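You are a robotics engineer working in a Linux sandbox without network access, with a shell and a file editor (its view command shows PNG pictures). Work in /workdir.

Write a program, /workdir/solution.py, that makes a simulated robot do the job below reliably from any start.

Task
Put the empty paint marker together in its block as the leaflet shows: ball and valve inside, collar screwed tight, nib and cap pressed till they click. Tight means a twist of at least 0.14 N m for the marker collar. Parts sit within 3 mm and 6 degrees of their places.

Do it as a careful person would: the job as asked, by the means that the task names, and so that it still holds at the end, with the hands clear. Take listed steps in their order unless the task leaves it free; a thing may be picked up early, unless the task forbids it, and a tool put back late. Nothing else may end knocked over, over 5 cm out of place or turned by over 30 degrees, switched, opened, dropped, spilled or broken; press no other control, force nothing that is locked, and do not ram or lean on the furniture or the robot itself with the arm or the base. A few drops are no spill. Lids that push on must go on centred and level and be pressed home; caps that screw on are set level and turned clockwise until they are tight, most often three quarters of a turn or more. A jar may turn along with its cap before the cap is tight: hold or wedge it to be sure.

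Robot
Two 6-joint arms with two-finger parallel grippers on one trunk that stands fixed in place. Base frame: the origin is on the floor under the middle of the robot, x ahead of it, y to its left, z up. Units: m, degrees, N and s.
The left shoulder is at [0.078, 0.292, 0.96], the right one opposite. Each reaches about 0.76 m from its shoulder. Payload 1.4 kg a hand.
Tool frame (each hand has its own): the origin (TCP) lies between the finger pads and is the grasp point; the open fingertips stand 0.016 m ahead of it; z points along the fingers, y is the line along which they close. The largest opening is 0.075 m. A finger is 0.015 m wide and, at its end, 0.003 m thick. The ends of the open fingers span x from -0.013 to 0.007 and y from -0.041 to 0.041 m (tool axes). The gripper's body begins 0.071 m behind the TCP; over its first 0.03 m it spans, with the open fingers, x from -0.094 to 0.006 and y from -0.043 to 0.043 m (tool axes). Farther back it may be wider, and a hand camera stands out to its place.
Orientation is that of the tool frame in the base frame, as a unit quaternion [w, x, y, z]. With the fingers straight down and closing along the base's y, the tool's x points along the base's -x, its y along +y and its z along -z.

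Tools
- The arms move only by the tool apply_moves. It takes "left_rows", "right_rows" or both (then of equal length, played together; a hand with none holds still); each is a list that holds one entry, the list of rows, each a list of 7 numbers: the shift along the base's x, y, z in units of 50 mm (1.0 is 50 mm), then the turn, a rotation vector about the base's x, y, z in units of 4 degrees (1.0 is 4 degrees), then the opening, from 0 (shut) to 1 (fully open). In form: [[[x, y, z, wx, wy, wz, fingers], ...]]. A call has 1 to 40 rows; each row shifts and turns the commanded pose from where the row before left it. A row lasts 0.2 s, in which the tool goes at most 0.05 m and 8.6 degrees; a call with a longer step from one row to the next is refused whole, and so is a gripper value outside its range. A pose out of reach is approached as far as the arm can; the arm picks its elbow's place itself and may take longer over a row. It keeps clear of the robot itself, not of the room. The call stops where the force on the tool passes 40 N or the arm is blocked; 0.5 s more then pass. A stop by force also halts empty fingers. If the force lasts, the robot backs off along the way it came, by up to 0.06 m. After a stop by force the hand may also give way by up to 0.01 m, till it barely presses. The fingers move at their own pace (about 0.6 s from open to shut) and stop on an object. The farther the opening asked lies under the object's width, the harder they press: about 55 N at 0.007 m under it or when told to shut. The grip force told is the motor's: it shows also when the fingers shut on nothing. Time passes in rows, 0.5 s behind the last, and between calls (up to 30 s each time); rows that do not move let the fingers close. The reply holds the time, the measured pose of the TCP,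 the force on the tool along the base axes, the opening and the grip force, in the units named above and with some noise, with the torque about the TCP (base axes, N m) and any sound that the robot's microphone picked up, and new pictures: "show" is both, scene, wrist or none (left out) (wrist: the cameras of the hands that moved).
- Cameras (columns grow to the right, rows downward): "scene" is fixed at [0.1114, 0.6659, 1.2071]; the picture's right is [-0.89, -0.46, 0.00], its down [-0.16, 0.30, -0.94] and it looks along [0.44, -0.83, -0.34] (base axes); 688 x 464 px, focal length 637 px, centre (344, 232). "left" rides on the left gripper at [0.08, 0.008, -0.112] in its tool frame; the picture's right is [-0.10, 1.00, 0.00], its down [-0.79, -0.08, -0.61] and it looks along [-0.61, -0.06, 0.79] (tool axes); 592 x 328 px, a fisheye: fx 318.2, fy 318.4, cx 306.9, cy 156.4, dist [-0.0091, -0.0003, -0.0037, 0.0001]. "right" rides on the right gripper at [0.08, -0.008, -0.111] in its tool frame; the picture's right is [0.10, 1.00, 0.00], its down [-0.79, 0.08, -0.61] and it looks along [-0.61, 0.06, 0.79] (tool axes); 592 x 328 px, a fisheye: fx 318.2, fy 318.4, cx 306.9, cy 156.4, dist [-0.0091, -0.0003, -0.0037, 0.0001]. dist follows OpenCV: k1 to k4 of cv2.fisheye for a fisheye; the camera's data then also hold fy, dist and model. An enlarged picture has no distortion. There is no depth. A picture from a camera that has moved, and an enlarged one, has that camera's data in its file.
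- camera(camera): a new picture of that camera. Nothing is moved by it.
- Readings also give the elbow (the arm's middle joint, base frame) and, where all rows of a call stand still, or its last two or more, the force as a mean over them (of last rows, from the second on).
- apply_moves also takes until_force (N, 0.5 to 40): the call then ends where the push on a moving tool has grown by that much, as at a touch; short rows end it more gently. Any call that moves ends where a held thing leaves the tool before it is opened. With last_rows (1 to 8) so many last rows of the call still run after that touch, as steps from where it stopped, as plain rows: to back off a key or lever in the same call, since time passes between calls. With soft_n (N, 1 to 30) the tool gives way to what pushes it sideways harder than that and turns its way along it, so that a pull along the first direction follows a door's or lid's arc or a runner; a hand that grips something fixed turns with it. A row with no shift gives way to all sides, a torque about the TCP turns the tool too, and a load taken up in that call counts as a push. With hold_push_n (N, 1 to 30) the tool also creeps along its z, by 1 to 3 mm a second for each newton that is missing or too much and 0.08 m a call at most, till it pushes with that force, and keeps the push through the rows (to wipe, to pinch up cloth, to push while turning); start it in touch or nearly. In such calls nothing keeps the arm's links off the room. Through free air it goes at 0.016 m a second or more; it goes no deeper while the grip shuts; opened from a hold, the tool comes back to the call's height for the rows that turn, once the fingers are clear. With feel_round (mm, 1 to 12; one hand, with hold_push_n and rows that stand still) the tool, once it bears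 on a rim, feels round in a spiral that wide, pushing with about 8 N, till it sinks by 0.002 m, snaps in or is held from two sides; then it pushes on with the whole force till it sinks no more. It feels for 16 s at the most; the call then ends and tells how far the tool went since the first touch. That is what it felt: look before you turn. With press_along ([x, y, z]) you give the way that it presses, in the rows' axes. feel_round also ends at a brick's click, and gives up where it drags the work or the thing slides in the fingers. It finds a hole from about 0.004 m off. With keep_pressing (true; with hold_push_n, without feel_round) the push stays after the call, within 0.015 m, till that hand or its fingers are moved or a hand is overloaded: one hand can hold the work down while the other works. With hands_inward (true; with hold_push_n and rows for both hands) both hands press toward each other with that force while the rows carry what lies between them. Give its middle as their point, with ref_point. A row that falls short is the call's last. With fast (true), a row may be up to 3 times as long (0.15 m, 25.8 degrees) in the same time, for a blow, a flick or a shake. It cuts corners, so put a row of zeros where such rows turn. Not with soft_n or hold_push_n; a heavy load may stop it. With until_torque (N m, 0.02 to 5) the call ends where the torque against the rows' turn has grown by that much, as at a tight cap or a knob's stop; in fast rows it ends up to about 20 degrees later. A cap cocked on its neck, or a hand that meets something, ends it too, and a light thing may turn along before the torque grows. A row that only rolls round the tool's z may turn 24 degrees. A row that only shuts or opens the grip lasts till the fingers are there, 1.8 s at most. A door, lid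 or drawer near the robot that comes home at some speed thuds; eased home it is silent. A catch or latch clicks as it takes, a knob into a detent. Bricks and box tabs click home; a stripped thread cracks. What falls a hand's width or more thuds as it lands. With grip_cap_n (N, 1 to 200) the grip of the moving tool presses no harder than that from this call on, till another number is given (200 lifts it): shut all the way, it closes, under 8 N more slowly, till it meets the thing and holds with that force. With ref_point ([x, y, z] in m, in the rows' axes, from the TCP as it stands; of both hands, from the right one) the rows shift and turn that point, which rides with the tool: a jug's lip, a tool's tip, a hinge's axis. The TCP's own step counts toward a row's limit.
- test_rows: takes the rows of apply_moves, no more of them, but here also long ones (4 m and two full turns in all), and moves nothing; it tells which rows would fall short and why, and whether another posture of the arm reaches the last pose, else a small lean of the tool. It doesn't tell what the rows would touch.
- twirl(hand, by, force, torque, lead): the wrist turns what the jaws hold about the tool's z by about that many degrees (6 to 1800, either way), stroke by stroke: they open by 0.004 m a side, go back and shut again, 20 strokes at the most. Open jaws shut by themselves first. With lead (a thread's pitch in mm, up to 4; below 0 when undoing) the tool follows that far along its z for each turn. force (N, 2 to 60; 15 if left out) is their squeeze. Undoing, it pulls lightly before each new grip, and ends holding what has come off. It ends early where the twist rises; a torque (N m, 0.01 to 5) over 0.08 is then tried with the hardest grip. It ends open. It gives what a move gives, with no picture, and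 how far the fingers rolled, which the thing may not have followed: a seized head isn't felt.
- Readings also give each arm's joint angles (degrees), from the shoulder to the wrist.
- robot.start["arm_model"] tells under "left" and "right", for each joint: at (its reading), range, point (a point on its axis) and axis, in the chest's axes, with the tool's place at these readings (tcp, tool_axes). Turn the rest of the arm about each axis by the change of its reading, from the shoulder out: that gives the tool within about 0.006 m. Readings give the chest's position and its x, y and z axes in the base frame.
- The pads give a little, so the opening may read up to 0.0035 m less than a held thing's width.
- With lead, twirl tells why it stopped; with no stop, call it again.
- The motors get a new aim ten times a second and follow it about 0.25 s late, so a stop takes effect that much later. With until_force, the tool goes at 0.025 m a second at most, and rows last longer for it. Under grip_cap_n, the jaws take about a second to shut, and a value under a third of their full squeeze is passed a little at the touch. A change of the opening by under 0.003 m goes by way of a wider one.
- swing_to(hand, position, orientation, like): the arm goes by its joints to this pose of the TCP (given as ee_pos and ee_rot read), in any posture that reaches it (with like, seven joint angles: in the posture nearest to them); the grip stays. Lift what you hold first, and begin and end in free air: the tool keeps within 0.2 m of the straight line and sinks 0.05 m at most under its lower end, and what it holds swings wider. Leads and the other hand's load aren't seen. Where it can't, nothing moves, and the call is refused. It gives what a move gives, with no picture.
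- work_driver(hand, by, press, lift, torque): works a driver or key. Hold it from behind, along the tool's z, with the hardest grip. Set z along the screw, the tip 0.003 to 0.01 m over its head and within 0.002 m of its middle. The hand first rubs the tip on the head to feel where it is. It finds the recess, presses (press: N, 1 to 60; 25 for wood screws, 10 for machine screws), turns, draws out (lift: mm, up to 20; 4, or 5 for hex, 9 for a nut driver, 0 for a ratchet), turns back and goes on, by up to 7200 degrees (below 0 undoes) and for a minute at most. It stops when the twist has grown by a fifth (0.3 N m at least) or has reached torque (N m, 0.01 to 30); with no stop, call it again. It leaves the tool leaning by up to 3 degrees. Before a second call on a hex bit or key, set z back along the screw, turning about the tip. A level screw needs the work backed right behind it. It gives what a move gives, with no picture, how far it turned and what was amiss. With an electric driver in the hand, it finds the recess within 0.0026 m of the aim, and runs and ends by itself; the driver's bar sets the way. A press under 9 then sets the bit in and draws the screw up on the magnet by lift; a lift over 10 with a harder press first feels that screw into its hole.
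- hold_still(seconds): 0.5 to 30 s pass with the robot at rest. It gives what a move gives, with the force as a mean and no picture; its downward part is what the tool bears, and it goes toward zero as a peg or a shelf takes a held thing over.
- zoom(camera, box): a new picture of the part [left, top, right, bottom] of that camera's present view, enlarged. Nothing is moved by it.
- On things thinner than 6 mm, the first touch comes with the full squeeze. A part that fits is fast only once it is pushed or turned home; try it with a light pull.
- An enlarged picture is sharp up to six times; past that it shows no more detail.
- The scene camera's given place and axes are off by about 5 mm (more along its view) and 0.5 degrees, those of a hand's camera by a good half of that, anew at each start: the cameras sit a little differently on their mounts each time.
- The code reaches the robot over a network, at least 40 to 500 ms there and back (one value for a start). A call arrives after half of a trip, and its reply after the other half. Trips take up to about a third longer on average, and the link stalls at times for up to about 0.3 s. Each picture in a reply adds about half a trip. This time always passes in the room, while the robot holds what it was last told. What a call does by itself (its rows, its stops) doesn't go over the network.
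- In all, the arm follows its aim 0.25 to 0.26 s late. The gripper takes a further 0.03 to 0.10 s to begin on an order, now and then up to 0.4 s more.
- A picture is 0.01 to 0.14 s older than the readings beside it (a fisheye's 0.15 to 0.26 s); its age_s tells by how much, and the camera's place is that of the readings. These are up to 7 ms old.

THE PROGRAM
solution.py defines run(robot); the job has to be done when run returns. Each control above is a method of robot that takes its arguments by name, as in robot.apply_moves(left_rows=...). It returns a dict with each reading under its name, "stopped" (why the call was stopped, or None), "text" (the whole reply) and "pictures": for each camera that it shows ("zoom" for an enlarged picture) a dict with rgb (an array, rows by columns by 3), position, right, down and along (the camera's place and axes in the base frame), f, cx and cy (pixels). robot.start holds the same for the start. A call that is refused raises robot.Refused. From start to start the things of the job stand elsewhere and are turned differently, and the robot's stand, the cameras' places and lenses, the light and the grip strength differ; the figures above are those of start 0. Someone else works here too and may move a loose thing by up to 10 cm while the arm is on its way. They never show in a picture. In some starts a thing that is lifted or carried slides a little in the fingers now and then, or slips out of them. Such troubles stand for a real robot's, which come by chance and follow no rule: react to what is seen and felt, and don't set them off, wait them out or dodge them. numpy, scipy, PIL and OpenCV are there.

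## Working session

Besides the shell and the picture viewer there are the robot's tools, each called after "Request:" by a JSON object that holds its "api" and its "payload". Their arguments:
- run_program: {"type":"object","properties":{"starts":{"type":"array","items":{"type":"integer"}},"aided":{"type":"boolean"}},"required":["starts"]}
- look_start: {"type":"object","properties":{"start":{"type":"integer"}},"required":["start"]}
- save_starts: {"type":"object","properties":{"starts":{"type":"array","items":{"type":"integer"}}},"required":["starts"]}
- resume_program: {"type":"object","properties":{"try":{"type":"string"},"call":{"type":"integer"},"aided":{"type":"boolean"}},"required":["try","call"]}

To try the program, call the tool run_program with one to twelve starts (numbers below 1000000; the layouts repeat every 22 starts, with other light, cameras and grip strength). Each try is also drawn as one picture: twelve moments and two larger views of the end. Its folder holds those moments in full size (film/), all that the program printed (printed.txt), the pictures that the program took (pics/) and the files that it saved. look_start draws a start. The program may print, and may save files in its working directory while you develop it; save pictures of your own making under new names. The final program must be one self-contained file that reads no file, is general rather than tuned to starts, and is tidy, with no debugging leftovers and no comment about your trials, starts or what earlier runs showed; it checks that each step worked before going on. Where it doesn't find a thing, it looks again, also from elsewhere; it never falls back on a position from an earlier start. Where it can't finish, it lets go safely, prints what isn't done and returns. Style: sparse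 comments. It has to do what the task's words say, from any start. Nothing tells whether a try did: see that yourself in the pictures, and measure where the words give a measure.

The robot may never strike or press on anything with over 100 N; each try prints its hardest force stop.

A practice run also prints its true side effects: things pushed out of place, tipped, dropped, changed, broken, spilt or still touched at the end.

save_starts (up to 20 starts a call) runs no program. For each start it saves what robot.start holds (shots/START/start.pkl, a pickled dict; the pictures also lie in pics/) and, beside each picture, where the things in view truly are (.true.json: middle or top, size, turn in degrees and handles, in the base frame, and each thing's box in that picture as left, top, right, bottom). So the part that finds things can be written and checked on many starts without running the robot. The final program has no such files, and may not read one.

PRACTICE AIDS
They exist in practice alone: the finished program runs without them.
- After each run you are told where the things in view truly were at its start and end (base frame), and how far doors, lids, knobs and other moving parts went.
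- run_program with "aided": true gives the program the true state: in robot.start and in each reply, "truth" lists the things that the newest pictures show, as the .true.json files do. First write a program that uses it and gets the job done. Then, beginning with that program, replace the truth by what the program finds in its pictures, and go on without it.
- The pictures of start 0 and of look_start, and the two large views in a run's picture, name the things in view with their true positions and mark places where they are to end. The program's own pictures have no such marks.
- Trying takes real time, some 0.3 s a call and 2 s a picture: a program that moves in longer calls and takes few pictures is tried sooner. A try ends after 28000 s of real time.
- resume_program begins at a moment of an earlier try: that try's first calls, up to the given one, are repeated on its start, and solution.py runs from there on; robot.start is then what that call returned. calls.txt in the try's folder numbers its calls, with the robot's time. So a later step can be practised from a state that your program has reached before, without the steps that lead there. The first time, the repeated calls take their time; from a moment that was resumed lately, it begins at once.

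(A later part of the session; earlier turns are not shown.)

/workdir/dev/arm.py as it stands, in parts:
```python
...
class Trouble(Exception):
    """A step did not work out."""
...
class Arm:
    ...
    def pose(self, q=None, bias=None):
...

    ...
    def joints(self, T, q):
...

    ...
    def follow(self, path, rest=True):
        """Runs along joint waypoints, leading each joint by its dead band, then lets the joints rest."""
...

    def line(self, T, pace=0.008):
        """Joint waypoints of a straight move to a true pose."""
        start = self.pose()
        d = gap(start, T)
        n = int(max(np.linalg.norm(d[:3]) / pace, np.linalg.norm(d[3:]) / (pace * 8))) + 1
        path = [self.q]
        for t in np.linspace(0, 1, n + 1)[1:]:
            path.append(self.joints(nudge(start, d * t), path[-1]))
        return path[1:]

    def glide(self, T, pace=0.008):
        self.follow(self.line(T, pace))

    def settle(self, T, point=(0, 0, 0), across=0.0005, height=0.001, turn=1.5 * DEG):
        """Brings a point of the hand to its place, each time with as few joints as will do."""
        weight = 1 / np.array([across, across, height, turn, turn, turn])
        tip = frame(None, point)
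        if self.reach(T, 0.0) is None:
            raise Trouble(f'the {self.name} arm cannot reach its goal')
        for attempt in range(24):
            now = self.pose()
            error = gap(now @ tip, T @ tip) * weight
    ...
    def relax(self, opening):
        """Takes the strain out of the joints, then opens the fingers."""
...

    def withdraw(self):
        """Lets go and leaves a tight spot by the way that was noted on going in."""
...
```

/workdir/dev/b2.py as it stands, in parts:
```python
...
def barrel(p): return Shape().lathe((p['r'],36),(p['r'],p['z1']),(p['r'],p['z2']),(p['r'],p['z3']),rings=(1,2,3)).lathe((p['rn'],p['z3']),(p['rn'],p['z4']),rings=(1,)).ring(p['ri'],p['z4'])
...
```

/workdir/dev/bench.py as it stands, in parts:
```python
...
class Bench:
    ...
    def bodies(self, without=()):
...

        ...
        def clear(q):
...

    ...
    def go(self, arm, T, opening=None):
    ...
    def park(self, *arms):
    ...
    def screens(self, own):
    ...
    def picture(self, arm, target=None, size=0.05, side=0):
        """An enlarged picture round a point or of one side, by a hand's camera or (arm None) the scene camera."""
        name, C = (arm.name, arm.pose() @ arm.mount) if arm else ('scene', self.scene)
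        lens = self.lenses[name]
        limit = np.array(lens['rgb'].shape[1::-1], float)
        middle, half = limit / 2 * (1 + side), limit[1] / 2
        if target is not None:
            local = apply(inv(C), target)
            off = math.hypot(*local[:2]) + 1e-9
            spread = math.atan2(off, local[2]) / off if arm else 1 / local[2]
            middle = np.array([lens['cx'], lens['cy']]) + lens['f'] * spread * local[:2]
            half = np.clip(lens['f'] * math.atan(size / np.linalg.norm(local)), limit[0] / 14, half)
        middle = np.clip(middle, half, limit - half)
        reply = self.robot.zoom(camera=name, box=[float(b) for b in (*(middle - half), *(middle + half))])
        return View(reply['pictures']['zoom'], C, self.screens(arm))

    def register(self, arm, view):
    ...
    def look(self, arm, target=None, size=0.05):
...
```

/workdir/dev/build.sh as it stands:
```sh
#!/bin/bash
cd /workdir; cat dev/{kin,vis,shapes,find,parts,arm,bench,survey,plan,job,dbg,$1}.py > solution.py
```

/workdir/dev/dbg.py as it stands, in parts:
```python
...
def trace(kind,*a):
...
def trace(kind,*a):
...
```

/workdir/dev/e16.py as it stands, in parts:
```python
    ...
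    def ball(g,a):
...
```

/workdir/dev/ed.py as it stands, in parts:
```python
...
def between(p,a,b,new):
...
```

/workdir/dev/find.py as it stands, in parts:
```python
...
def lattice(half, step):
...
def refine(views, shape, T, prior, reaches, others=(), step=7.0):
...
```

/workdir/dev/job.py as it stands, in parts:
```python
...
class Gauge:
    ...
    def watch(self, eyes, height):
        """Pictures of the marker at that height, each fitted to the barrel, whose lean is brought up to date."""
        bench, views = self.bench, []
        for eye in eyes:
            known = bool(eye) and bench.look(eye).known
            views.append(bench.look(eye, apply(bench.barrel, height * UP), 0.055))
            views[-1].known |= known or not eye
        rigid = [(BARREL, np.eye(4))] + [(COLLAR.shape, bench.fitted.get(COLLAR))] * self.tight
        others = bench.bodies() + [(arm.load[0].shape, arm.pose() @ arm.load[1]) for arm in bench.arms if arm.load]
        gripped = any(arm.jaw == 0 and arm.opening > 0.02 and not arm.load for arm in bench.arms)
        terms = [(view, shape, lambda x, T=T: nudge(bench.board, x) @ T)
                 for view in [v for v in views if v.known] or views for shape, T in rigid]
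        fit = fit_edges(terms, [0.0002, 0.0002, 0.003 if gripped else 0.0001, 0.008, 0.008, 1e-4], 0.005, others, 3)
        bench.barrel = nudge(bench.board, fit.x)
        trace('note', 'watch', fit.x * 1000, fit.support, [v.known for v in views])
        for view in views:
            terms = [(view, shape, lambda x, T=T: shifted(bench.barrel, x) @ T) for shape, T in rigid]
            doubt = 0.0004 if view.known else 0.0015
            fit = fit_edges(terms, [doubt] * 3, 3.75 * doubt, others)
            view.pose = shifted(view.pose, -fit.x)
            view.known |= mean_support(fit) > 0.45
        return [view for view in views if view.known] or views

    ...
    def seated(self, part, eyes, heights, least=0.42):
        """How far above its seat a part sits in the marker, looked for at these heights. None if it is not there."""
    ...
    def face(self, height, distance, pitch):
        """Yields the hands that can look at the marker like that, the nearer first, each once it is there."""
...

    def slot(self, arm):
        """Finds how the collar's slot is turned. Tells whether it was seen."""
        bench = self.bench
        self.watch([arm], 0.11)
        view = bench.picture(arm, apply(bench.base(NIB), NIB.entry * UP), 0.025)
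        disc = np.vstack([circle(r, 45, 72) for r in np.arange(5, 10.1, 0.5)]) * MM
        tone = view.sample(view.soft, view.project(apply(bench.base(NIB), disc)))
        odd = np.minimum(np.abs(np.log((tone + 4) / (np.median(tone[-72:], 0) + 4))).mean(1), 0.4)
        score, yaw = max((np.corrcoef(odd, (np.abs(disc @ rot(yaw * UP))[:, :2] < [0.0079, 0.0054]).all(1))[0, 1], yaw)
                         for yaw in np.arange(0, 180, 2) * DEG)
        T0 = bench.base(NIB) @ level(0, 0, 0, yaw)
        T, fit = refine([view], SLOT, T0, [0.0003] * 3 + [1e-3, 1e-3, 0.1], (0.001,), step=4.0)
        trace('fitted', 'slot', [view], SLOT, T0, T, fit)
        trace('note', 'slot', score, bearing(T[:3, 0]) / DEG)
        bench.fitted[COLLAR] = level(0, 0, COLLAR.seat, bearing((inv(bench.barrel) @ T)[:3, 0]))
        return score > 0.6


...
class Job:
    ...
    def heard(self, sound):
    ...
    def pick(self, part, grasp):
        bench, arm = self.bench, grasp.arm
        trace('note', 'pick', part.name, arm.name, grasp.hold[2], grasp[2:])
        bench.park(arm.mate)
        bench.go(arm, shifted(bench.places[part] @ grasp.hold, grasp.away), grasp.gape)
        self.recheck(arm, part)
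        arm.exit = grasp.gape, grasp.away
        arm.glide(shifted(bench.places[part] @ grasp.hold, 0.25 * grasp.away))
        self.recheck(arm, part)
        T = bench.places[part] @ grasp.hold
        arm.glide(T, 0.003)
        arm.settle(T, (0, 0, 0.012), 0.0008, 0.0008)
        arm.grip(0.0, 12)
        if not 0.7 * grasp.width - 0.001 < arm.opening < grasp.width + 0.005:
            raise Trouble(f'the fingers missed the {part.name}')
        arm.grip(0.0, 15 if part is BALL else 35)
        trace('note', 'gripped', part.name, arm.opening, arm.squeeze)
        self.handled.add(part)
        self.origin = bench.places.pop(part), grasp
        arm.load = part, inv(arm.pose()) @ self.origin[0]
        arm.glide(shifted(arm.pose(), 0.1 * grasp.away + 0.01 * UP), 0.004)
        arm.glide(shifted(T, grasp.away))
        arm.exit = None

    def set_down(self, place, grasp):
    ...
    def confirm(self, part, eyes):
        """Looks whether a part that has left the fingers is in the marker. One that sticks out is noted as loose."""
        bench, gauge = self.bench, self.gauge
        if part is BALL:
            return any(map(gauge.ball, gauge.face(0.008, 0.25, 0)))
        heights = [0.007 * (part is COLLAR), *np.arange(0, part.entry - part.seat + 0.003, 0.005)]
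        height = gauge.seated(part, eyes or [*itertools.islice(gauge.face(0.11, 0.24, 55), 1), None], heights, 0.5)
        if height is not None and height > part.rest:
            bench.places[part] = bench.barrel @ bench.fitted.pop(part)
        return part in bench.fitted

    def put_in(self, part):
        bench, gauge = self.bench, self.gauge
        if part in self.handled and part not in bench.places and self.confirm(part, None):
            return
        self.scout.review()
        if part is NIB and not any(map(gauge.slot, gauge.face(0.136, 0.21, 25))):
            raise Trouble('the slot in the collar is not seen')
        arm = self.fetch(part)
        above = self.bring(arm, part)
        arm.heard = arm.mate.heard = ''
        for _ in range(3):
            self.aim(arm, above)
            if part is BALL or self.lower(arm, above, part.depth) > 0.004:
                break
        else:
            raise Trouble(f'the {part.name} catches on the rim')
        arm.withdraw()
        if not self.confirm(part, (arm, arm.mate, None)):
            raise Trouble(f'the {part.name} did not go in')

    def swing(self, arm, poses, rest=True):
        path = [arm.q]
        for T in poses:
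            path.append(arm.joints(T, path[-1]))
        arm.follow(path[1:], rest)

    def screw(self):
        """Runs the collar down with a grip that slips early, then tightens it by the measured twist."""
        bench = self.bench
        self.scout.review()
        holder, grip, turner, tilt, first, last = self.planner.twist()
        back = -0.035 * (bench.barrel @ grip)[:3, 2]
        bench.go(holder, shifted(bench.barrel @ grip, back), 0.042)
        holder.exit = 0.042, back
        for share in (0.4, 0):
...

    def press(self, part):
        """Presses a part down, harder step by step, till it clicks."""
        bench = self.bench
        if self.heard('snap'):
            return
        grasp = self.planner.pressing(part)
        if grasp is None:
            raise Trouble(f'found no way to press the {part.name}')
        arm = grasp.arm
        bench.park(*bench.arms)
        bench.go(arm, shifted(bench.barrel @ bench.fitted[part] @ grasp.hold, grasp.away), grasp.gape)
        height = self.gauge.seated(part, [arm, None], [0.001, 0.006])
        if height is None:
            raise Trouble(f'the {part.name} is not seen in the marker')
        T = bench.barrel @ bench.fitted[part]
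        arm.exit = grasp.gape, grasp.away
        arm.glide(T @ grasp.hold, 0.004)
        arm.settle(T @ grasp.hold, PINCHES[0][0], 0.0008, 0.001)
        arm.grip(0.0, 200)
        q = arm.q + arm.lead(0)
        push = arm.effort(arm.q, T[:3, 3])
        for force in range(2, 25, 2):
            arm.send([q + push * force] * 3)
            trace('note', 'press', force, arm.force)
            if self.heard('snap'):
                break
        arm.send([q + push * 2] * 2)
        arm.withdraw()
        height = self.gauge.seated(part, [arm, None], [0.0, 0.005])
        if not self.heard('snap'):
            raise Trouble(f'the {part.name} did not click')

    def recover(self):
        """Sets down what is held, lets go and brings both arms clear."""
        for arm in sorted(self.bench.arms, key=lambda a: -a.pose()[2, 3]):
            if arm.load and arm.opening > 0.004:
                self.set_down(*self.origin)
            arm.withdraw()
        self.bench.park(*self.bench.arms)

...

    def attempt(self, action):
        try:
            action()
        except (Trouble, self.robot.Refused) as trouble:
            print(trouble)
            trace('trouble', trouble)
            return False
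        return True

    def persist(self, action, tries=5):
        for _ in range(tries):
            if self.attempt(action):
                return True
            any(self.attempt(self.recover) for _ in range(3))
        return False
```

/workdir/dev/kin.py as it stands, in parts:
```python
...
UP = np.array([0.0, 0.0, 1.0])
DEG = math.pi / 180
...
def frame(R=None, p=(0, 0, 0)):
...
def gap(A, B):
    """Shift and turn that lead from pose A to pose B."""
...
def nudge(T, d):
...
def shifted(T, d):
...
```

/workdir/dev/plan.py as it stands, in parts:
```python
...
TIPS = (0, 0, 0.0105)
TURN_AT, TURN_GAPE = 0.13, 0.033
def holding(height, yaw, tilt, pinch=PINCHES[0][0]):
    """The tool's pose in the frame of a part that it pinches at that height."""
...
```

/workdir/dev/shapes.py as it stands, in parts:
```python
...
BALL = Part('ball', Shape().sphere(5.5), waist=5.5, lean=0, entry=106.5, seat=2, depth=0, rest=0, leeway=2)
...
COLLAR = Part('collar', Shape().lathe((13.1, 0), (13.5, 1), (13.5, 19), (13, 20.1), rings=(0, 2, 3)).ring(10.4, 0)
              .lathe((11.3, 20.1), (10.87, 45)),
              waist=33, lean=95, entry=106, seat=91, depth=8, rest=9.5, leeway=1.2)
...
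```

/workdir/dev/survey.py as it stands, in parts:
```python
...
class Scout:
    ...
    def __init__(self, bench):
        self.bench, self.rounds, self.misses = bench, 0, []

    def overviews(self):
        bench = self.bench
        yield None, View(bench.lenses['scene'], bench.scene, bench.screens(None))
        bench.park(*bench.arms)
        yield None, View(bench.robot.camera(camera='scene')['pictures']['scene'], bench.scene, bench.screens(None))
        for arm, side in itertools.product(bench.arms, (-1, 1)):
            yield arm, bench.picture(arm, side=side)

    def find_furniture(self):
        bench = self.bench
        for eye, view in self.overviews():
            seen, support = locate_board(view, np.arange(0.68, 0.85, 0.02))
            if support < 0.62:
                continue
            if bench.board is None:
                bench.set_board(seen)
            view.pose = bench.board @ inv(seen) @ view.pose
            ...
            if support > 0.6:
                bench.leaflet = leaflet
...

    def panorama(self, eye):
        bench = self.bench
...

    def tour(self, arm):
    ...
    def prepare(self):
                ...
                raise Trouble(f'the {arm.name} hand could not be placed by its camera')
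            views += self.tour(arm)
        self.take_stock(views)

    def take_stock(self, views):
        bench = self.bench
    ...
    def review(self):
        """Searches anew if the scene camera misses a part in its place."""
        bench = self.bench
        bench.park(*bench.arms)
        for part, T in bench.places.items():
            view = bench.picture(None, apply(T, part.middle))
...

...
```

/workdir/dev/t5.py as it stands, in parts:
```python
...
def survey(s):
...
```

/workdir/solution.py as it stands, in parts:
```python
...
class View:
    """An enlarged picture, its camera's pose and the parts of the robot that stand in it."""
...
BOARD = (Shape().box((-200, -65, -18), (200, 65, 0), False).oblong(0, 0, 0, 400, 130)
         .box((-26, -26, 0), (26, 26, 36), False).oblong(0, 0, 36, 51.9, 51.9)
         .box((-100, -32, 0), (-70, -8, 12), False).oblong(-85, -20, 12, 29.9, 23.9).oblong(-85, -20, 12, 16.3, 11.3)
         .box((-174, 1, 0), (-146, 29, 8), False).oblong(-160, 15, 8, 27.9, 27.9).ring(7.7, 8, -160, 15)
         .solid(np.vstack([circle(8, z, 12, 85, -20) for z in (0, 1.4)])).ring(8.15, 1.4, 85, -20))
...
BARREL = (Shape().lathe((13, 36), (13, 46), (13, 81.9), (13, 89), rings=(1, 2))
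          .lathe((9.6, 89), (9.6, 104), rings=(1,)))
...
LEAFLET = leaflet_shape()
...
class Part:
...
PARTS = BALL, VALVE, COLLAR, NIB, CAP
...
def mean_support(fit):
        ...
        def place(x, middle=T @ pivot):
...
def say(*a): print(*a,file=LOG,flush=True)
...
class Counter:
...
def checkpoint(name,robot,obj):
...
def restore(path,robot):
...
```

Request:
{"api": "resume_program", "payload": {"try": "027_start16", "call": 61}}

```text
start 16: the program ran to its end; ended at 181 s after 54 calls; force stops 0; side effects: none; picture: runs/029_start16/film.png
truly, at the start (base frame, m): mixing ball middle [0.525, 0.108, 0.763], turned -113.0 degrees; marker valve middle [0.475, 0.222, 0.748], turned -167.0 degrees; marker collar middle [0.456, -0.051, 0.78], turned -29.0 degrees; felt nib middle [0.482, 0.044, 0.775], turned -90.0 degrees; jumbo marker cap middle [0.506, -0.236, 0.754], turned -11.0 degrees; empty marker barrel middle [0.51, -0.01, 0.81], turned -90.0 degrees; marker filling board middle [0.51, -0.01, 0.767], turned -90.0 degrees
truly, at the end (base frame, m): mixing ball middle [0.51, -0.011, 0.766], turned -143.0 degrees; marker valve middle [0.475, 0.222, 0.748], turned -167.0 degrees; marker collar middle [0.456, -0.051, 0.78], turned -29.0 degrees; felt nib middle [0.482, 0.044, 0.775], turned -90.0 degrees; jumbo marker cap middle [0.506, -0.236, 0.754], turned -11.0 degrees; empty marker barrel middle [0.51, -0.01, 0.81], turned -90.0 degrees; marker filling board middle [0.51, -0.01, 0.767], turned -90.0 degrees; paint marker leaflet middle [0.703, 0.102, 0.873], turned -86.0 degrees
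the ball did not go in
```

```bash
cd /workdir && cut -c1-160 runs/029*/log.txt | grep -v -E "^(reg|review)"; rm dev/m1.png; python -c "
import cv2,glob,numpy as np
cv2.imwrite('dev/m1.png',np.hstack([cv2.resize(cv2.imread(f),(400,400)) for f in sorted(glob.glob('runs/029*/peek*.png'))]))"
```

```text
off [ -1.69   0.66 262.3 ]
off [ -1.53  -0.24 258.57]
inspect ball 2 [array([1.45, 0.7 , 1.  ])]
cost 2.6722600768764946
pick ball left [-0.57 -0.   -0.82  0.02] (0.010461759684208668, 0.02646175968420867, array([-0.02, -0.  ,  0.06]))
fit 1 recheck [ 0.22  0.06 -0.04  0.    0.    0.  ] 0.7720480775813164 0
fit 2 recheck [ 0.14 -0.03 -0.    0.    0.    0.  ] 0.8386882201146598 0
gripped ball 0.0097 14.7
watch [-0.04  0.04  0.13  3.04  4.2  -0.  ] [0.84] [True]
fit 3 ball [ 0.   -0.2  -0.46  0.    0.   -0.  ] [0.9] [27.]
watch [-0.17  0.12  0.18  5.09  4.74 -0.  ] [0.83] [True]
fit 4 ball [ 0.57  0.19 -0.18 -0.    0.    0.  ] [0.89] [27.]
aimed [0.09 0.24 2.56]
REPLY 152.8 ['heard: thud']
off [ -1.24   0.62 258.82]
off [ -2.68  -0.47 256.96]
TROUBLE the ball did not go in ['attempt', '<lambda>', 'put_in']
CHECKPOINT peek 115
```

View /workdir/dev/m1.png

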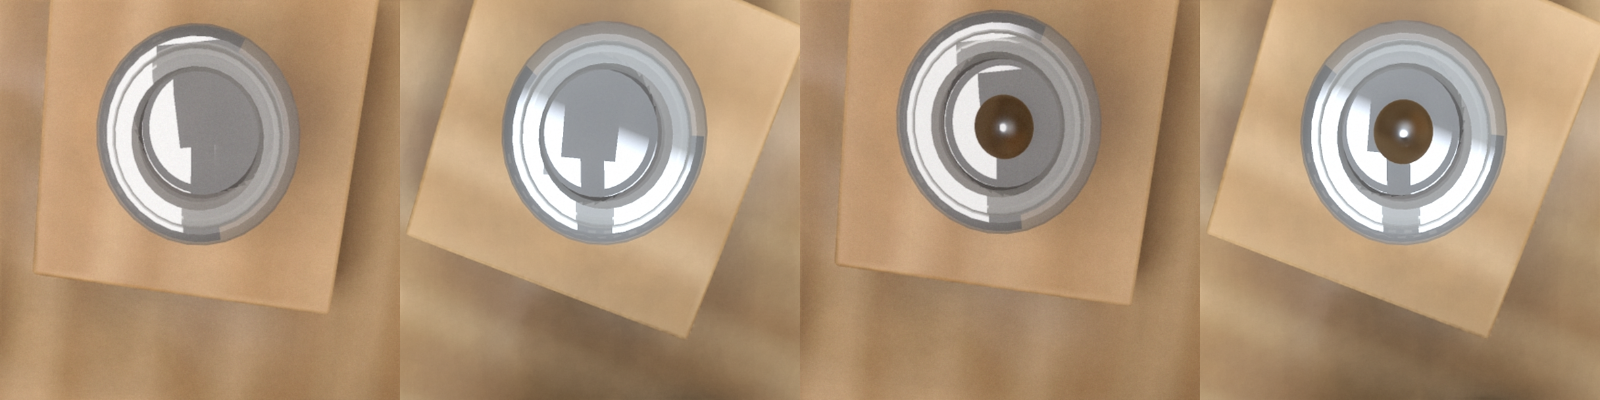

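```bash
cd /workdir && python - <<'E'
import sys; sys.path.insert(0,'dev'); from ed import *
sub('dev/job.py',("    def slot(self, arm):",'''    def ball(self, arm):
        """Tells whether the ball is seen at the bottom of the barrel."""
        bench = self.bench
        seat = shifted(bench.barrel, BALL.seat * UP)
        bench.look(arm)
        view = bench.look(arm, seat[:3, 3], 0.035)
        fits = [refine([view], BALL.shape, shifted(seat, d), [0.002] * 3 + [1e-4] * 3, (0.003, 0.001), step=4.0)[1]
                for d in lattice(0.004, 0.004)]
        trace('note', 'peek', max(map(mean_support, fits)))
        return max(map(mean_support, fits)) > 0.5

    def slot(self, arm):'''),
("""            return any(map(gauge.ball, gauge.face(0.008, 0.25, 0)))
""","""            if next(map(gauge.ball, gauge.face(0.008, 0.25, 0)), bool(eyes) and self.heard('thud')):
                bench.fitted[part] = frame(None, part.seat * UP)
            return part in bench.fitted
"""))
between('dev/job.py','    def screw(','    def press(','''    def hold_barrel(self, arm, grip):
        bench = self.bench
        back = -0.035 * (bench.barrel @ grip)[:3, 2]
        bench.go(arm, shifted(bench.barrel @ grip, back), 0.042)
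        arm.exit = 0.042, back
        for share in (0.4, 0):
            bench.look(arm)
            arm.glide(shifted(bench.barrel @ grip, share * back), 0.004)
        arm.settle(bench.barrel @ grip, TIPS, 0.0007, 0.003)
        arm.grip(0.0, 55)
        if abs(arm.opening - 0.025) > 0.005:
            raise Trouble('the fingers missed the barrel')

    def tighten(self, arm, arc, yaw, last, idle):
        """Turns on in short steps with a firm grip, till the twist is enough or the stroke ends. Returns the yaw."""
        arm.grip(0.0, 42)
        twist = firm = 0.0
        while yaw > last + 2 * DEG and not self.gauge.tight:
            step = (8 if twist < 0.1 else 3) * DEG
            arm.sweep(arc(yaw, yaw - step, 4.1 * DEG), False)
            yaw -= step
            twist = arm.torque[2] - np.interp(yaw, *np.transpose(idle or [(0, 0.1)]))
            firm = firm + step if twist > 0.17 else 0.0
            self.gauge.tight = bool(twist > 0.28 or firm > 20 * DEG)
            trace('note', 'twist', twist, arm.mate.torque[2])
        return yaw

    def screw(self):
        """Runs the collar down with a grip that slips early, then tightens it by the measured twist."""
        bench, gauge = self.bench, self.gauge
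        self.scout.review()
        holder, grip, turner, tilt, first, last = self.planner.twist()
        self.hold_barrel(holder, grip)

        def stance(yaw):
            return bench.barrel @ holding(TURN_AT, yaw, tilt, TIPS)

        def arc(a, b, step=7 * DEG):
            return [stance(yaw) for yaw in np.linspace(a, b, int(abs(b - a) / step) + 2)[1:]]
        bench.go(turner, shifted(stance(first), 0.03 * UP), TURN_GAPE)
        idle, spent, snug = [], 0.0, False
        height = gauge.seated(COLLAR, [turner], [0.007, 0.0, 0.004])
        while not gauge.tight:
            if height is None or spent > 5 * 2 * math.pi:
                raise Trouble('the collar does not run down its thread')
            if not turner.exit:
                turner.exit = TURN_GAPE, 0.03 * UP
                turner.glide(stance(first))
            turner.settle(stance(first), TIPS, 0.001, 0.0025)
            yaw = last
            if snug or height < 0.0004:
                yaw = self.tighten(turner, arc, first, last, idle)
            elif idle:
                turner.grip(0.0, 14)
                turner.sweep(arc(first, last), False)
                snug = turner.torque[2] - idle[0][1] > 0.09 or spent > 3.2 * 2 * math.pi
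                trace('note', 'end', turner.torque[2])
            else:
                turner.grip(0.0, 14)
                for end in np.arange(first, last + 0.01, -10 * DEG) - 10 * DEG:
                    turner.sweep(arc(end + 10 * DEG, end), False)
                    idle.insert(0, (end, turner.torque[2]))
                trace('note', 'idle', np.array(idle)[:, 1])
            spent += first - yaw
            turner.relax(TURN_GAPE)
            if not gauge.tight:
                turner.sweep(arc(yaw, first))
            height = gauge.seated(COLLAR, [turner], [height, 0.0, 0.004])
        bench.fitted[COLLAR] = frame(None, COLLAR.seat * UP)
        turner.withdraw()
        holder.withdraw()
        bench.barrel = bench.board.copy()

''')
between('dev/job.py','    def swing(','    def hold_barrel(','')
sub('dev/arm.py',("    def settle(self",'''    def sweep(self, poses, rest=True):
        path = [self.q]
        for T in poses:
            path.append(self.joints(T, path[-1]))
        self.follow(path[1:], rest)

    def settle(self'''))
between('dev/arm.py','    def line(self','    def sweep(','''    def glide(self, T, pace=0.008):
        """Moves straight to a true pose, at that many metres a row."""
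        start = self.pose()
        d = gap(start, T)
        n = int(max(np.linalg.norm(d[:3]) / pace, np.linalg.norm(d[3:]) / (pace * 8))) + 1
        self.sweep([nudge(start, d * t) for t in np.linspace(0, 1, n + 1)[1:]])

''')
E
grep -n "\.line(\|\.ik(" dev/{arm,bench,survey,plan,job}.py
for s in 0 10; do sed -n '/screw the collar/,/put the nib/p' runs/027_start$s/log.txt | grep -E "^(seated|end|idle|twist)" | cut -c1-24,25-75 | awk '{printf "%s | ", substr($0,1,($1=="idle")?80:20)}'; echo; done
```

```text
twist cost 4.0504352 | seated collar 6.8619 | idle [0.11 0.09 0.07 0.07 0.06 0.09 0.08 0.08] | seated collar 6.4414 | end 0.06 | seated collar 5.8233 | end 0.1 | seated collar 4.9750 | end 0.07 | seated collar 6.1084 | end 0.05 | seated collar 4.0286 | end 0.08 | seated collar 3.4265 | end 0.08 | seated collar 3.2675 | end 0.1 | seated collar 2.4212 | end 0.09 | seated collar 2.1453 | end 0.03 | seated collar 2.7680 | end 0.09 | seated collar 1.0639 | end 0.08 | seated collar 0.6016 | end 0.07 | seated collar 1.2702 | end 0.12 | seated collar -0.462 | twist 0.170000000000 | twist 0.192 -0.23 | twist 0.198 -0.27 | twist 0.244000000000 | twist 0.22 -0.27 | 
twist cost 2.8982043 | seated collar 7.0768 | idle [0.05 0.05 0.07 0.09 0.05 0.03 0.07 0.06 0.02] | seated collar 6.5642 | end 0.06 | seated collar 5.8788 | end 0.06 | seated collar 5.1837 | end 0.06 | seated collar 4.6431 | end 0.05 | seated collar 3.9647 | end 0.06 | seated collar 3.6399 | end 0.1 | seated collar 3.0301 | end 0.08 | seated collar 2.5162 | end 0.04 | seated collar 1.5998 | end 0.03 | seated collar 0.9408 | end 0.06 | seated collar 0.3809 | twist 0.020000000000 | twist 0.020000000000 | twist -0.00800000000 | twist -0.01400000000 | twist -0.02999999999 | twist -0.03799999999 | twist 0.042000000000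 | twist 0.023999999999 | twist 0.012000000000 | twist 0.070000000000 | twist 0.192000000000 | seated collar -0.368 | twist 0.26 -0.25 | twist 0.28 -0.26 | twist 0.4 -0.42 | 
```

```bash
cd /workdir && python - <<'E'
import sys; sys.path.insert(0,'dev'); from ed import *
sub('dev/job.py',("        arm.heard = arm.mate.heard = ''\n",""),
("        self.handled.add(part)\n","        self.handled.add(part)\n        arm.heard = arm.mate.heard = ''\n"),
("idle.insert(0, (end, turner.torque[2]))","idle.insert(0, (end, min(turner.torque[2], 0.12)))"),
("""        height = gauge.seated(COLLAR, [turner], [0.007, 0.0, 0.004])
        while not gauge.tight:
            if height is None or spent > 5 * 2 * math.pi:
                raise Trouble('the collar does not run down its thread')
            if not turner.exit:
                turner.exit = TURN_GAPE, 0.03 * UP
                turner.glide(stance(first))
""","""        height = self.height(COLLAR, [turner], [0.007, 0.0, 0.004])
        turner.exit = TURN_GAPE, 0.03 * UP
        turner.glide(stance(first))
        while not gauge.tight and spent < 5 * 2 * math.pi:
"""),
("""            height = gauge.seated(COLLAR, [turner], [height, 0.0, 0.004])
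""","""            height = self.height(COLLAR, [turner], [height, 0.0, 0.004])
        if not gauge.tight or height > 0.003:
            raise Trouble('the collar does not run down its thread')
"""),
("""        bench, gauge = self.bench, self.gauge
        self.scout.review()
""","""        bench, gauge = self.bench, self.gauge
        gauge.tight = False
        self.scout.review()
"""),
("        rigid = [(BARREL, np.eye(4))] + [(COLLAR.shape, bench.fitted.get(COLLAR))] * self.tight\n",
 "        rigid = [(BARREL, np.eye(4))] + [(COLLAR.shape, frame(None, COLLAR.seat * UP))] * self.tight\n"),
("    def hold_barrel(",'''    def height(self, part, eyes, guesses):
        """How far above its seat a part in the marker is."""
        height = self.gauge.seated(part, eyes, guesses)
        if height is None:
            del self.bench.fitted[part]
            raise Trouble(f'the {part.name} is not seen in the marker')
        return height

    def hold_barrel('''),
("""        height = self.gauge.seated(part, [arm, None], [0.001, 0.006])
        if height is None:
            raise Trouble(f'the {part.name} is not seen in the marker')
""","""        self.height(part, [arm, None], [0.001, 0.006])
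"""),
("""        height = self.gauge.seated(part, [arm, None], [0.0, 0.005])
        if not self.heard('snap'):
""","""        self.height(part, [arm, None], [0.0, 0.005])
        if not self.heard('snap'):
"""))
between('dev/job.py','    def recover(','    def attempt(','''    def install(self, part):
        if part not in self.bench.fitted:
            self.put_in(part)
        if part is COLLAR:
            self.screw()
        elif part.base:
            self.press(part)

    def recover(self):
        """Sets down what is held, unless it is in the marker already, lets go and brings both arms clear."""
        for arm in sorted(self.bench.arms, key=lambda a: -a.pose()[2, 3]):
            if arm.load:
                arm.grip(0.0)
                foot = self.foot(arm)
                if arm.opening > 0.004 and (foot[2] > -0.004 or np.linalg.norm(foot[:2]) > 0.005):
                    self.set_down(*self.origin)
            arm.withdraw()
        self.bench.park(*self.bench.arms)

''')
sub('dev/job.py',("def persist(self, action, tries=5):","def persist(self, action, tries=6):"))
sub('dev/bench.py',("""        return View(reply['pictures']['zoom'], C, self.screens(arm))
""","""        self.arms[0].heard += str(reply.get('heard', ''))
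        return View(reply['pictures']['zoom'], C, self.screens(arm))

    def overview(self):
        return View(self.robot.camera(camera='scene')['pictures']['scene'], self.scene, self.screens(None))
"""))
sub('dev/survey.py',("""        yield None, View(bench.lenses['scene'], bench.scene, bench.screens(None))
""","""        yield None, bench.overview()
"""),("""        yield None, View(bench.robot.camera(camera='scene')['pictures']['scene'], bench.scene, bench.screens(None))
""","""        yield None, bench.overview()
"""),
("self.bench, self.rounds, self.misses = bench, 0, []","self.bench, self.rounds, self.misses, self.usual = bench, 0, [], None"),
("""    def find_furniture(self):
        bench = self.bench
""","""    def find_furniture(self):
        bench = self.bench
        bench.board = bench.leaflet = None
        bench.places = {}
"""),
("""        bench, views = self.bench, []
        self.find_furniture()
""","""        bench, views, self.usual = self.bench, [], None
        self.find_furniture()
"""),
("""            views += self.tour(arm)
        self.take_stock(views)
""","""            views += self.tour(arm)
        self.take_stock(views)
        self.usual = self.furniture_fit()
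"""),
("    def panorama(",'''    def furniture_fit(self):
        """How well the board and the leaflet fit the scene camera's picture in their places."""
        bench, view = self.bench, self.bench.overview()
        return np.array([mean_support(refine([view], shape, T, [0.003] * 3 + [0.01] * 3, (0.008,), bench.bodies())[1])
                         for shape, T in ((BOARD, bench.board), (LEAFLET, bench.leaflet))])

    def panorama('''),
('''        """Searches anew if the scene camera misses a part in its place."""
        bench = self.bench
        bench.park(*bench.arms)
''','''        """Searches anew if the scene camera misses anything in its place."""
        bench = self.bench
        if self.usual is None:
            return self.prepare()
        bench.park(*bench.arms)
        fits = self.furniture_fit()
        trace('note', 'furniture', fits, self.usual)
        if (fits < 0.6 * self.usual).any():
            return self.prepare()
'''))
E
cat > dev/main.py <<'E'


def run(robot):
    job = Job(robot)
    steps = ['put the ball in', 'put the valve in', 'screw the collar on tight', 'press the nib in', 'press the cap on']
    for i, part in enumerate(PARTS):
        if not job.persist(functools.partial(job.install, part)):
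            print('Not done:', ', '.join(steps[i:]))
            return
    print('The marker is put together.' if job.persist(job.recover) else 'Not done: bring the hands clear')
E
cat > dev/e15.py <<'E'
import glob
RESUME=None
def run(robot):
    robot=Counter(robot); first=0
    if RESUME: J=restore(glob.glob('/workdir/runs/%s/ck_%s.pkl'%RESUME)[0],robot); first=int(RESUME[1][0])
    else: J=Job(robot)
    count=collections.Counter()
    def hook(name):
        f=getattr(Job,name)
        def g(self,*a):
            key=f'{i}{name[:3]}'; count[key]+=1
            checkpoint(key+str(count[key]),robot,self); return f(self,*a)
        setattr(Job,name,g)
    for n in ('put_in','screw','press'): hook(n)
    try:
        for i,part in list(enumerate(PARTS))[first:]:
            say('####',part.name,'cpu',int(time.process_time()))
            if not J.persist(functools.partial(J.install,part)): say('FAILED',part.name); print('FAILED',part.name); break
        else: say('DONE',J.persist(J.recover))
    except Exception:
        import traceback; say('CRASH',traceback.format_exc()); print('CRASH')
    pickle.dump(SENT,open('sent.pkl','wb'))
E
dev/build.sh e15; python -m pyflakes solution.py 2>/dev/null | head
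```

```text
(no output)
```

Request:
{"api": "run_program", "payload": {"starts": [1,2,3,4,5,6,7,8,9,11]}}

```text
start 1: the program ran to its end; ended at 1107 s after 700 calls; force stops 0; side effects: none; picture: runs/030_start1/film.png
truly, at the start (base frame, m): mixing ball middle [0.541, -0.152, 0.763], turned -167.0 degrees; marker valve middle [0.554, -0.002, 0.775], turned -96.0 degrees; marker collar middle [0.489, -0.114, 0.78], turned 100.0 degrees; felt nib middle [0.529, 0.082, 0.775], turned -86.0 degrees; jumbo marker cap middle [0.453, 0.168, 0.782], turned 101.0 degrees; empty marker barrel middle [0.51, 0.04, 0.81], turned -90.0 degrees; marker filling board middle [0.51, 0.04, 0.767], turned -90.0 degrees
truly, at the end (base frame, m): marker valve middle [0.51, 0.04, 0.857], turned 58.0 degrees; marker collar middle [0.51, 0.04, 0.871], turned 121.0 degrees; felt nib middle [0.51, 0.04, 0.895], turned -61.0 degrees; jumbo marker cap middle [0.51, 0.04, 0.893], turned 80.0 degrees; empty marker barrel middle [0.51, 0.04, 0.81], turned -91.0 degrees
the right arm cannot reach its goal

start 2: the program ran to its end; ended at 854 s after 590 calls; force stops 0; side effects: jm valve on the floor; picture: runs/030_start2/film.png
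truly, at the start (base frame, m): mixing ball middle [0.52, -0.199, 0.763], turned -63.0 degrees; marker valve middle [0.546, 0.131, 0.775], turned -43.0 degrees; marker collar middle [0.674, -0.161, 0.753], turned -87.0 degrees; felt nib middle [0.475, 0.096, 0.757], turned -178.0 degrees; jumbo marker cap middle [0.503, 0.179, 0.782], turned -72.0 degrees; empty marker barrel middle [0.56, -0.01, 0.81], turned -90.0 degrees; marker filling board middle [0.56, -0.01, 0.767], turned -90.0 degrees
truly, at the end (base frame, m): marker valve middle [0.285, -0.293, 0.009], turned -23.0 degrees; marker collar middle [0.674, -0.161, 0.753], turned -87.0 degrees; felt nib middle [0.475, 0.096, 0.757], turned -178.0 degrees; jumbo marker cap middle [0.503, 0.179, 0.782], turned -72.0 degrees
the valve is no longer where it was
the valve was not found
the valve was not found
the valve was not found
the valve was not found
the valve was not found
FAILED valve

start 3: the program ran to its end; ended at 1230 s after 607 calls; force stops 0; side effects: none; picture: runs/030_start3/film.png
truly, at the start (base frame, m): mixing ball middle [0.547, 0.012, 0.763], turned 156.0 degrees; marker valve middle [0.413, 0.103, 0.775], turned -155.0 degrees; marker collar middle [0.52, -0.049, 0.78], turned -79.0 degrees; felt nib middle [0.427, -0.023, 0.747], turned -179.0 degrees; jumbo marker cap middle [0.472, 0.115, 0.782], turned -59.0 degrees; empty marker barrel middle [0.438, 0.071, 0.81], turned -45.0 degrees; marker filling board middle [0.438, 0.071, 0.767], turned -45.0 degrees; paint marker leaflet middle [0.605, 0.197, 0.873], turned -42.0 degrees
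truly, at the end (base frame, m): marker valve middle [0.437, 0.07, 0.857], turned -137.0 degrees; marker collar middle [0.438, 0.07, 0.871], turned -66.0 degrees; felt nib middle [0.438, 0.07, 0.895], turned 115.0 degrees; jumbo marker cap middle [0.438, 0.07, 0.893], turned -48.0 degrees; paint marker leaflet middle [0.605, 0.197, 0.873], turned -42.0 degrees; empty marker barrel middle [0.438, 0.07, 0.81], turned -48.0 degrees; marker filling board middle [0.438, 0.07, 0.767], turned -45.0 degrees
the left hand does not get to its place

start 4: the program ran to its end; ended at 1071 s after 706 calls; force stops 0; side effects: none; picture: runs/030_start4/film.png
truly, at the start (base frame, m): marker valve middle [0.503, 0.086, 0.775], turned -130.0 degrees; marker collar middle [0.454, 0.163, 0.753], turned 98.0 degrees; felt nib middle [0.456, -0.006, 0.757], turned 130.0 degrees; jumbo marker cap middle [0.528, 0.223, 0.782], turned 150.0 degrees; empty marker barrel middle [0.56, 0.09, 0.81], turned -90.0 degrees; marker filling board middle [0.56, 0.09, 0.767], turned -90.0 degrees
truly, at the end (base frame, m): marker valve middle [0.559, 0.088, 0.857], turned -127.0 degrees; marker collar middle [0.559, 0.088, 0.871], turned -30.0 degrees; felt nib middle [0.559, 0.088, 0.895], turned 150.0 degrees; jumbo marker cap middle [0.559, 0.088, 0.893], turned 143.0 degrees; empty marker barrel middle [0.559, 0.088, 0.81], turned -94.0 degrees; marker filling board middle [0.559, 0.088, 0.767], turned -90.0 degrees; paint marker leaflet middle [0.753, 0.228, 0.873], turned -88.0 degrees
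the left hand does not get to its place

start 5: the program ran to its end; ended at 1741 s after 1048 calls; force stops 0; side effects: jm cap on the floor; picture: runs/030_start5/film.png
truly, at the start (base frame, m): mixing ball middle [0.366, -0.187, 0.763], turned -40.0 degrees; marker valve middle [0.34, -0.057, 0.757], turned -34.0 degrees; marker collar middle [0.496, -0.177, 0.753], turned 29.0 degrees; felt nib middle [0.407, 0.024, 0.745], turned -135.0 degrees; jumbo marker cap middle [0.623, -0.032, 0.753], turned -138.0 degrees; empty marker barrel middle [0.424, -0.085, 0.81], turned -135.0 degrees; marker filling board middle [0.424, -0.085, 0.767], turned -135.0 degrees; paint marker leaflet middle [0.664, -0.201, 0.873], turned -130.0 degrees
truly, at the end (base frame, m): mixing ball middle [0.423, -0.089, 0.766], turned -14.0 degrees; marker valve middle [0.424, -0.084, 0.857], turned -34.0 degrees; marker collar middle [0.424, -0.085, 0.871], turned 107.0 degrees; felt nib middle [0.424, -0.085, 0.895], turned 106.0 degrees; jumbo marker cap middle [0.099, 0.525, 0.014], turned 48.0 degrees; empty marker barrel middle [0.424, -0.085, 0.81], turned -136.0 degrees; paint marker leaflet middle [0.664, -0.201, 0.873], turned -130.0 degrees; marker filling board middle [0.424, -0.085, 0.767], turned -135.0 degrees
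the cap was not found
the cap was not found
the cap was not found
the cap was not found
the cap was not found
the cap was not found
FAILED cap

start 6: the program ran to its end; ended at 989 s after 524 calls; force stops 0; side effects: none; picture: runs/030_start6/film.png
truly, at the start (base frame, m): mixing ball middle [0.445, 0.005, 0.763], turned 29.0 degrees; marker valve middle [0.456, -0.054, 0.757], turned -157.0 degrees; marker collar middle [0.544, -0.069, 0.78], turned 20.0 degrees; felt nib middle [0.37, 0.016, 0.757], turned -53.0 degrees; jumbo marker cap middle [0.363, 0.067, 0.782], turned 52.0 degrees; empty marker barrel middle [0.438, 0.071, 0.81], turned -45.0 degrees; marker filling board middle [0.438, 0.071, 0.767], turned -45.0 degrees; paint marker leaflet middle [0.523, 0.307, 0.873], turned -34.0 degrees
truly, at the end (base frame, m): marker valve middle [0.439, 0.071, 0.857], turned -143.0 degrees; marker collar middle [0.439, 0.071, 0.871], turned 33.0 degrees; felt nib middle [0.439, 0.071, 0.895], turned 34.0 degrees; jumbo marker cap middle [0.439, 0.071, 0.893], turned 113.0 degrees; paint marker leaflet middle [0.523, 0.307, 0.873], turned -34.0 degrees; empty marker barrel middle [0.439, 0.071, 0.81], turned -46.0 degrees; marker filling board middle [0.438, 0.071, 0.767], turned -45.0 degrees

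start 7: the program ran to its end; ended at 985 s after 711 calls; force stops 0; side effects: none; picture: runs/030_start7/film.png
truly, at the start (base frame, m): marker valve middle [0.53, 0.067, 0.775], turned 54.0 degrees; marker collar middle [0.515, -0.253, 0.78], turned -168.0 degrees; felt nib middle [0.471, -0.091, 0.757], turned -169.0 degrees; jumbo marker cap middle [0.514, -0.189, 0.782], turned 21.0 degrees
truly, at the end (base frame, m): marker valve middle [0.563, -0.064, 0.857], turned 35.0 degrees; marker collar middle [0.563, -0.064, 0.871], turned -138.0 degrees; felt nib middle [0.563, -0.064, 0.895], turned -138.0 degrees; jumbo marker cap middle [0.563, -0.064, 0.893], turned 29.0 degrees; empty marker barrel middle [0.563, -0.064, 0.81], turned -90.0 degrees

start 8: the program ran to its end; ended at 290 s after 146 calls; force stops 0; side effects: none; picture: runs/030_start8/film.png
truly, at the start (base frame, m): marker valve middle [0.465, 0.044, 0.775], turned -134.0 degrees; marker collar middle [0.663, -0.057, 0.753], turned -117.0 degrees; felt nib middle [0.392, 0.093, 0.775], turned -17.0 degrees; jumbo marker cap middle [0.511, -0.075, 0.782], turned 5.0 degrees; empty marker barrel middle [0.438, 0.071, 0.81], turned -45.0 degrees; marker filling board middle [0.438, 0.071, 0.767], turned -45.0 degrees; paint marker leaflet middle [0.595, 0.27, 0.873], turned -56.0 degrees
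truly, at the end (base frame, m): mixing ball middle [0.481, 0.095, 0.763], turned -64.0 degrees; marker valve middle [0.465, 0.044, 0.775], turned -134.0 degrees; marker collar middle [0.663, -0.057, 0.753], turned -117.0 degrees; felt nib middle [0.392, 0.093, 0.775], turned -17.0 degrees; jumbo marker cap middle [0.511, -0.075, 0.782], turned 5.0 degrees; paint marker leaflet middle [0.595, 0.27, 0.873], turned -56.0 degrees; empty marker barrel middle [0.438, 0.071, 0.81], turned -45.0 degrees; marker filling board middle [0.438, 0.071, 0.767], turned -45.0 degrees
the ball is no longer where it was
the ball is no longer where it was
the ball is no longer where it was
the ball is no longer where it was
the ball is no longer where it was
the ball is no longer where it was
FAILED ball

start 9: the program ran to its end; ended at 1578 s after 855 calls; force stops 0; side effects: jm barrel tipped; picture: runs/030_start9/film.png
truly, at the start (base frame, m): mixing ball middle [0.575, -0.012, 0.763], turned -111.0 degrees; marker valve middle [0.485, -0.148, 0.748], turned -161.0 degrees; marker collar middle [0.426, 0.084, 0.753], turned -126.0 degrees; felt nib middle [0.355, -0.02, 0.757], turned 90.0 degrees; jumbo marker cap middle [0.231, -0.113, 0.754], turned 40.0 degrees; empty marker barrel middle [0.424, -0.085, 0.81], turned -135.0 degrees; marker filling board middle [0.424, -0.085, 0.767], turned -135.0 degrees; paint marker leaflet middle [0.572, -0.354, 0.873], turned -132.0 degrees
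truly, at the end (base frame, m): mixing ball middle [0.462, 0.047, 0.766], turned -18.0 degrees; marker valve middle [0.444, 0.065, 0.77], turned 42.0 degrees; marker collar middle [0.435, 0.075, 0.771], turned -138.0 degrees; felt nib middle [0.355, -0.02, 0.757], turned 90.0 degrees; jumbo marker cap middle [0.231, -0.113, 0.754], turned 40.0 degrees; paint marker leaflet middle [0.572, -0.354, 0.873], turned -132.0 degrees; marker filling board middle [0.424, -0.085, 0.767], turned -135.0 degrees; empty marker barrel middle [0.481, 0.024, 0.771], turned 42.0 degrees
the left hand does not get to its place
the collar was not found
the collar was not found
the collar was not found
the collar was not found
the collar was not found
FAILED collar

start 11: the program ran to its end; ended at 888 s after 543 calls; force stops 0; side effects: none; picture: runs/030_start11/film.png
truly, at the start (base frame, m): mixing ball middle [0.565, 0.003, 0.763], turned -163.0 degrees; marker valve middle [0.574, 0.288, 0.775], turned -111.0 degrees; marker collar middle [0.497, 0.137, 0.78], turned -102.0 degrees; felt nib middle [0.418, 0.189, 0.757], turned -74.0 degrees; jumbo marker cap middle [0.398, 0.128, 0.753], turned 91.0 degrees; empty marker barrel middle [0.51, 0.09, 0.81], turned -90.0 degrees; marker filling board middle [0.51, 0.09, 0.767], turned -90.0 degrees
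truly, at the end (base frame, m): marker valve middle [0.515, 0.095, 0.857], turned -142.0 degrees; marker collar middle [0.515, 0.095, 0.871], turned -40.0 degrees; felt nib middle [0.515, 0.095, 0.896], turned -40.0 degrees; jumbo marker cap middle [0.398, 0.128, 0.753], turned 91.0 degrees; empty marker barrel middle [0.515, 0.095, 0.81], turned -89.0 degrees; marker filling board middle [0.515, 0.096, 0.767], turned -90.0 degrees
the collar is not seen in the marker
the nib did not go in
the slot in the collar is not seen
the slot in the collar is not seen
the slot in the collar is not seen
the slot in the collar is not seen
the slot in the collar is not seen
FAILED nib
```

```bash
cd /workdir; for d in runs/030_*; do echo "== $d"; grep -E "^(TROUBLE|FAILED|DONE|REPLY|CRASH)" $d/log.txt | cut -c1-200; done
```

```text
== runs/030_start1
REPLY 134.5 ['heard: thud']
TROUBLE the right arm cannot reach its goal ['attempt', 'install', 'g', 'put_in', 'fetch', 'pick', 'settle']
REPLY 945.8 ['heard: snap']
REPLY 1094.7 ['heard: snap']
DONE True
== runs/030_start11
REPLY 123.6 ['heard: thud']
TROUBLE the collar is not seen in the marker ['attempt', 'install', 'g', 'screw', 'height']
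TROUBLE the nib did not go in ['attempt', 'install', 'g', 'put_in']
TROUBLE the slot in the collar is not seen ['attempt', 'install', 'g', 'put_in']
TROUBLE the slot in the collar is not seen ['attempt', 'install', 'g', 'put_in']
TROUBLE the slot in the collar is not seen ['attempt', 'install', 'g', 'put_in']
TROUBLE the slot in the collar is not seen ['attempt', 'install', 'g', 'put_in']
TROUBLE the slot in the collar is not seen ['attempt', 'install', 'g', 'put_in']
FAILED nib
== runs/030_start2
REPLY 116.2 ['heard: thud']
TROUBLE the valve is no longer where it was ['attempt', 'install', 'g', 'put_in', 'fetch', 'pick', 'recheck']
REPLY 264.6 ['heard: thud, thud']
TROUBLE the valve was not found ['attempt', 'install', 'g', 'put_in', 'fetch', 'locate']
TROUBLE the valve was not found ['attempt', 'install', 'g', 'put_in', 'fetch', 'locate']
TROUBLE the valve was not found ['attempt', 'install', 'g', 'put_in', 'fetch', 'locate']
TROUBLE the valve was not found ['attempt', 'install', 'g', 'put_in', 'fetch', 'locate']
TROUBLE the valve was not found ['attempt', 'install', 'g', 'put_in', 'fetch', 'locate']
FAILED valve
== runs/030_start3
REPLY 170.8 ['heard: thud']
TROUBLE the left hand does not get to its place ['attempt', 'install', 'g', 'put_in', 'fetch', 'pick', 'settle']
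REPLY 1032.9 ['heard: snap']
REPLY 1215.2 ['heard: snap']
DONE True
== runs/030_start4
REPLY 143.7 ['heard: thud']
REPLY 858.5 ['heard: snap']
TROUBLE the left hand does not get to its place ['attempt', 'install', 'g', 'press', 'settle']
REPLY 1059.3 ['heard: snap']
DONE True
== runs/030_start5
REPLY 142.8 ['heard: thud']
REPLY 915.1 ['heard: snap']
REPLY 991.4 ['heard: thud, thud, thud']
TROUBLE the cap was not found ['attempt', 'install', 'g', 'put_in', 'fetch', 'locate']
TROUBLE the cap was not found ['attempt', 'install', 'g', 'put_in', 'fetch', 'locate']
TROUBLE the cap was not found ['attempt', 'install', 'g', 'put_in', 'fetch', 'locate']
TROUBLE the cap was not found ['attempt', 'install', 'g', 'put_in', 'fetch', 'locate']
TROUBLE the cap was not found ['attempt', 'install', 'g', 'put_in', 'fetch', 'locate']
TROUBLE the cap was not found ['attempt', 'install', 'g', 'put_in', 'fetch', 'locate']
FAILED cap
== runs/030_start6
REPLY 161.1 ['heard: thud']
REPLY 790.6 ['heard: snap']
REPLY 974.8 ['heard: snap']
DONE True
== runs/030_start7
REPLY 128.2 ['heard: thud']
REPLY 852.2 ['heard: snap']
REPLY 973.8 ['heard: snap']
DONE True
== runs/030_start8
TROUBLE the ball is no longer where it was ['attempt', 'install', 'g', 'put_in', 'fetch', 'pick', 'recheck']
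TROUBLE the ball is no longer where it was ['attempt', 'install', 'g', 'put_in', 'fetch', 'pick', 'recheck']
TROUBLE the ball is no longer where it was ['attempt', 'install', 'g', 'put_in', 'fetch', 'pick', 'recheck']
TROUBLE the ball is no longer where it was ['attempt', 'install', 'g', 'put_in', 'fetch', 'pick', 'recheck']
TROUBLE the ball is no longer where it was ['attempt', 'install', 'g', 'put_in', 'fetch', 'pick', 'recheck']
TROUBLE the ball is no longer where it was ['attempt', 'install', 'g', 'put_in', 'fetch', 'pick', 'recheck']
FAILED ball
== runs/030_start9
REPLY 164.6 ['heard: thud']
TROUBLE the left hand does not get to its place ['attempt', 'install', 'g', 'put_in', 'aim', 'settle']
TROUBLE the collar was not found ['attempt', 'install', 'g', 'put_in', 'fetch', 'locate']
TROUBLE the collar was not found ['attempt', 'install', 'g', 'put_in', 'fetch', 'locate']
TROUBLE the collar was not found ['attempt', 'install', 'g', 'put_in', 'fetch', 'locate']
TROUBLE the collar was not found ['attempt', 'install', 'g', 'put_in', 'fetch', 'locate']
TROUBLE the collar was not found ['attempt', 'install', 'g', 'put_in', 'fetch', 'locate']
FAILED collar
```

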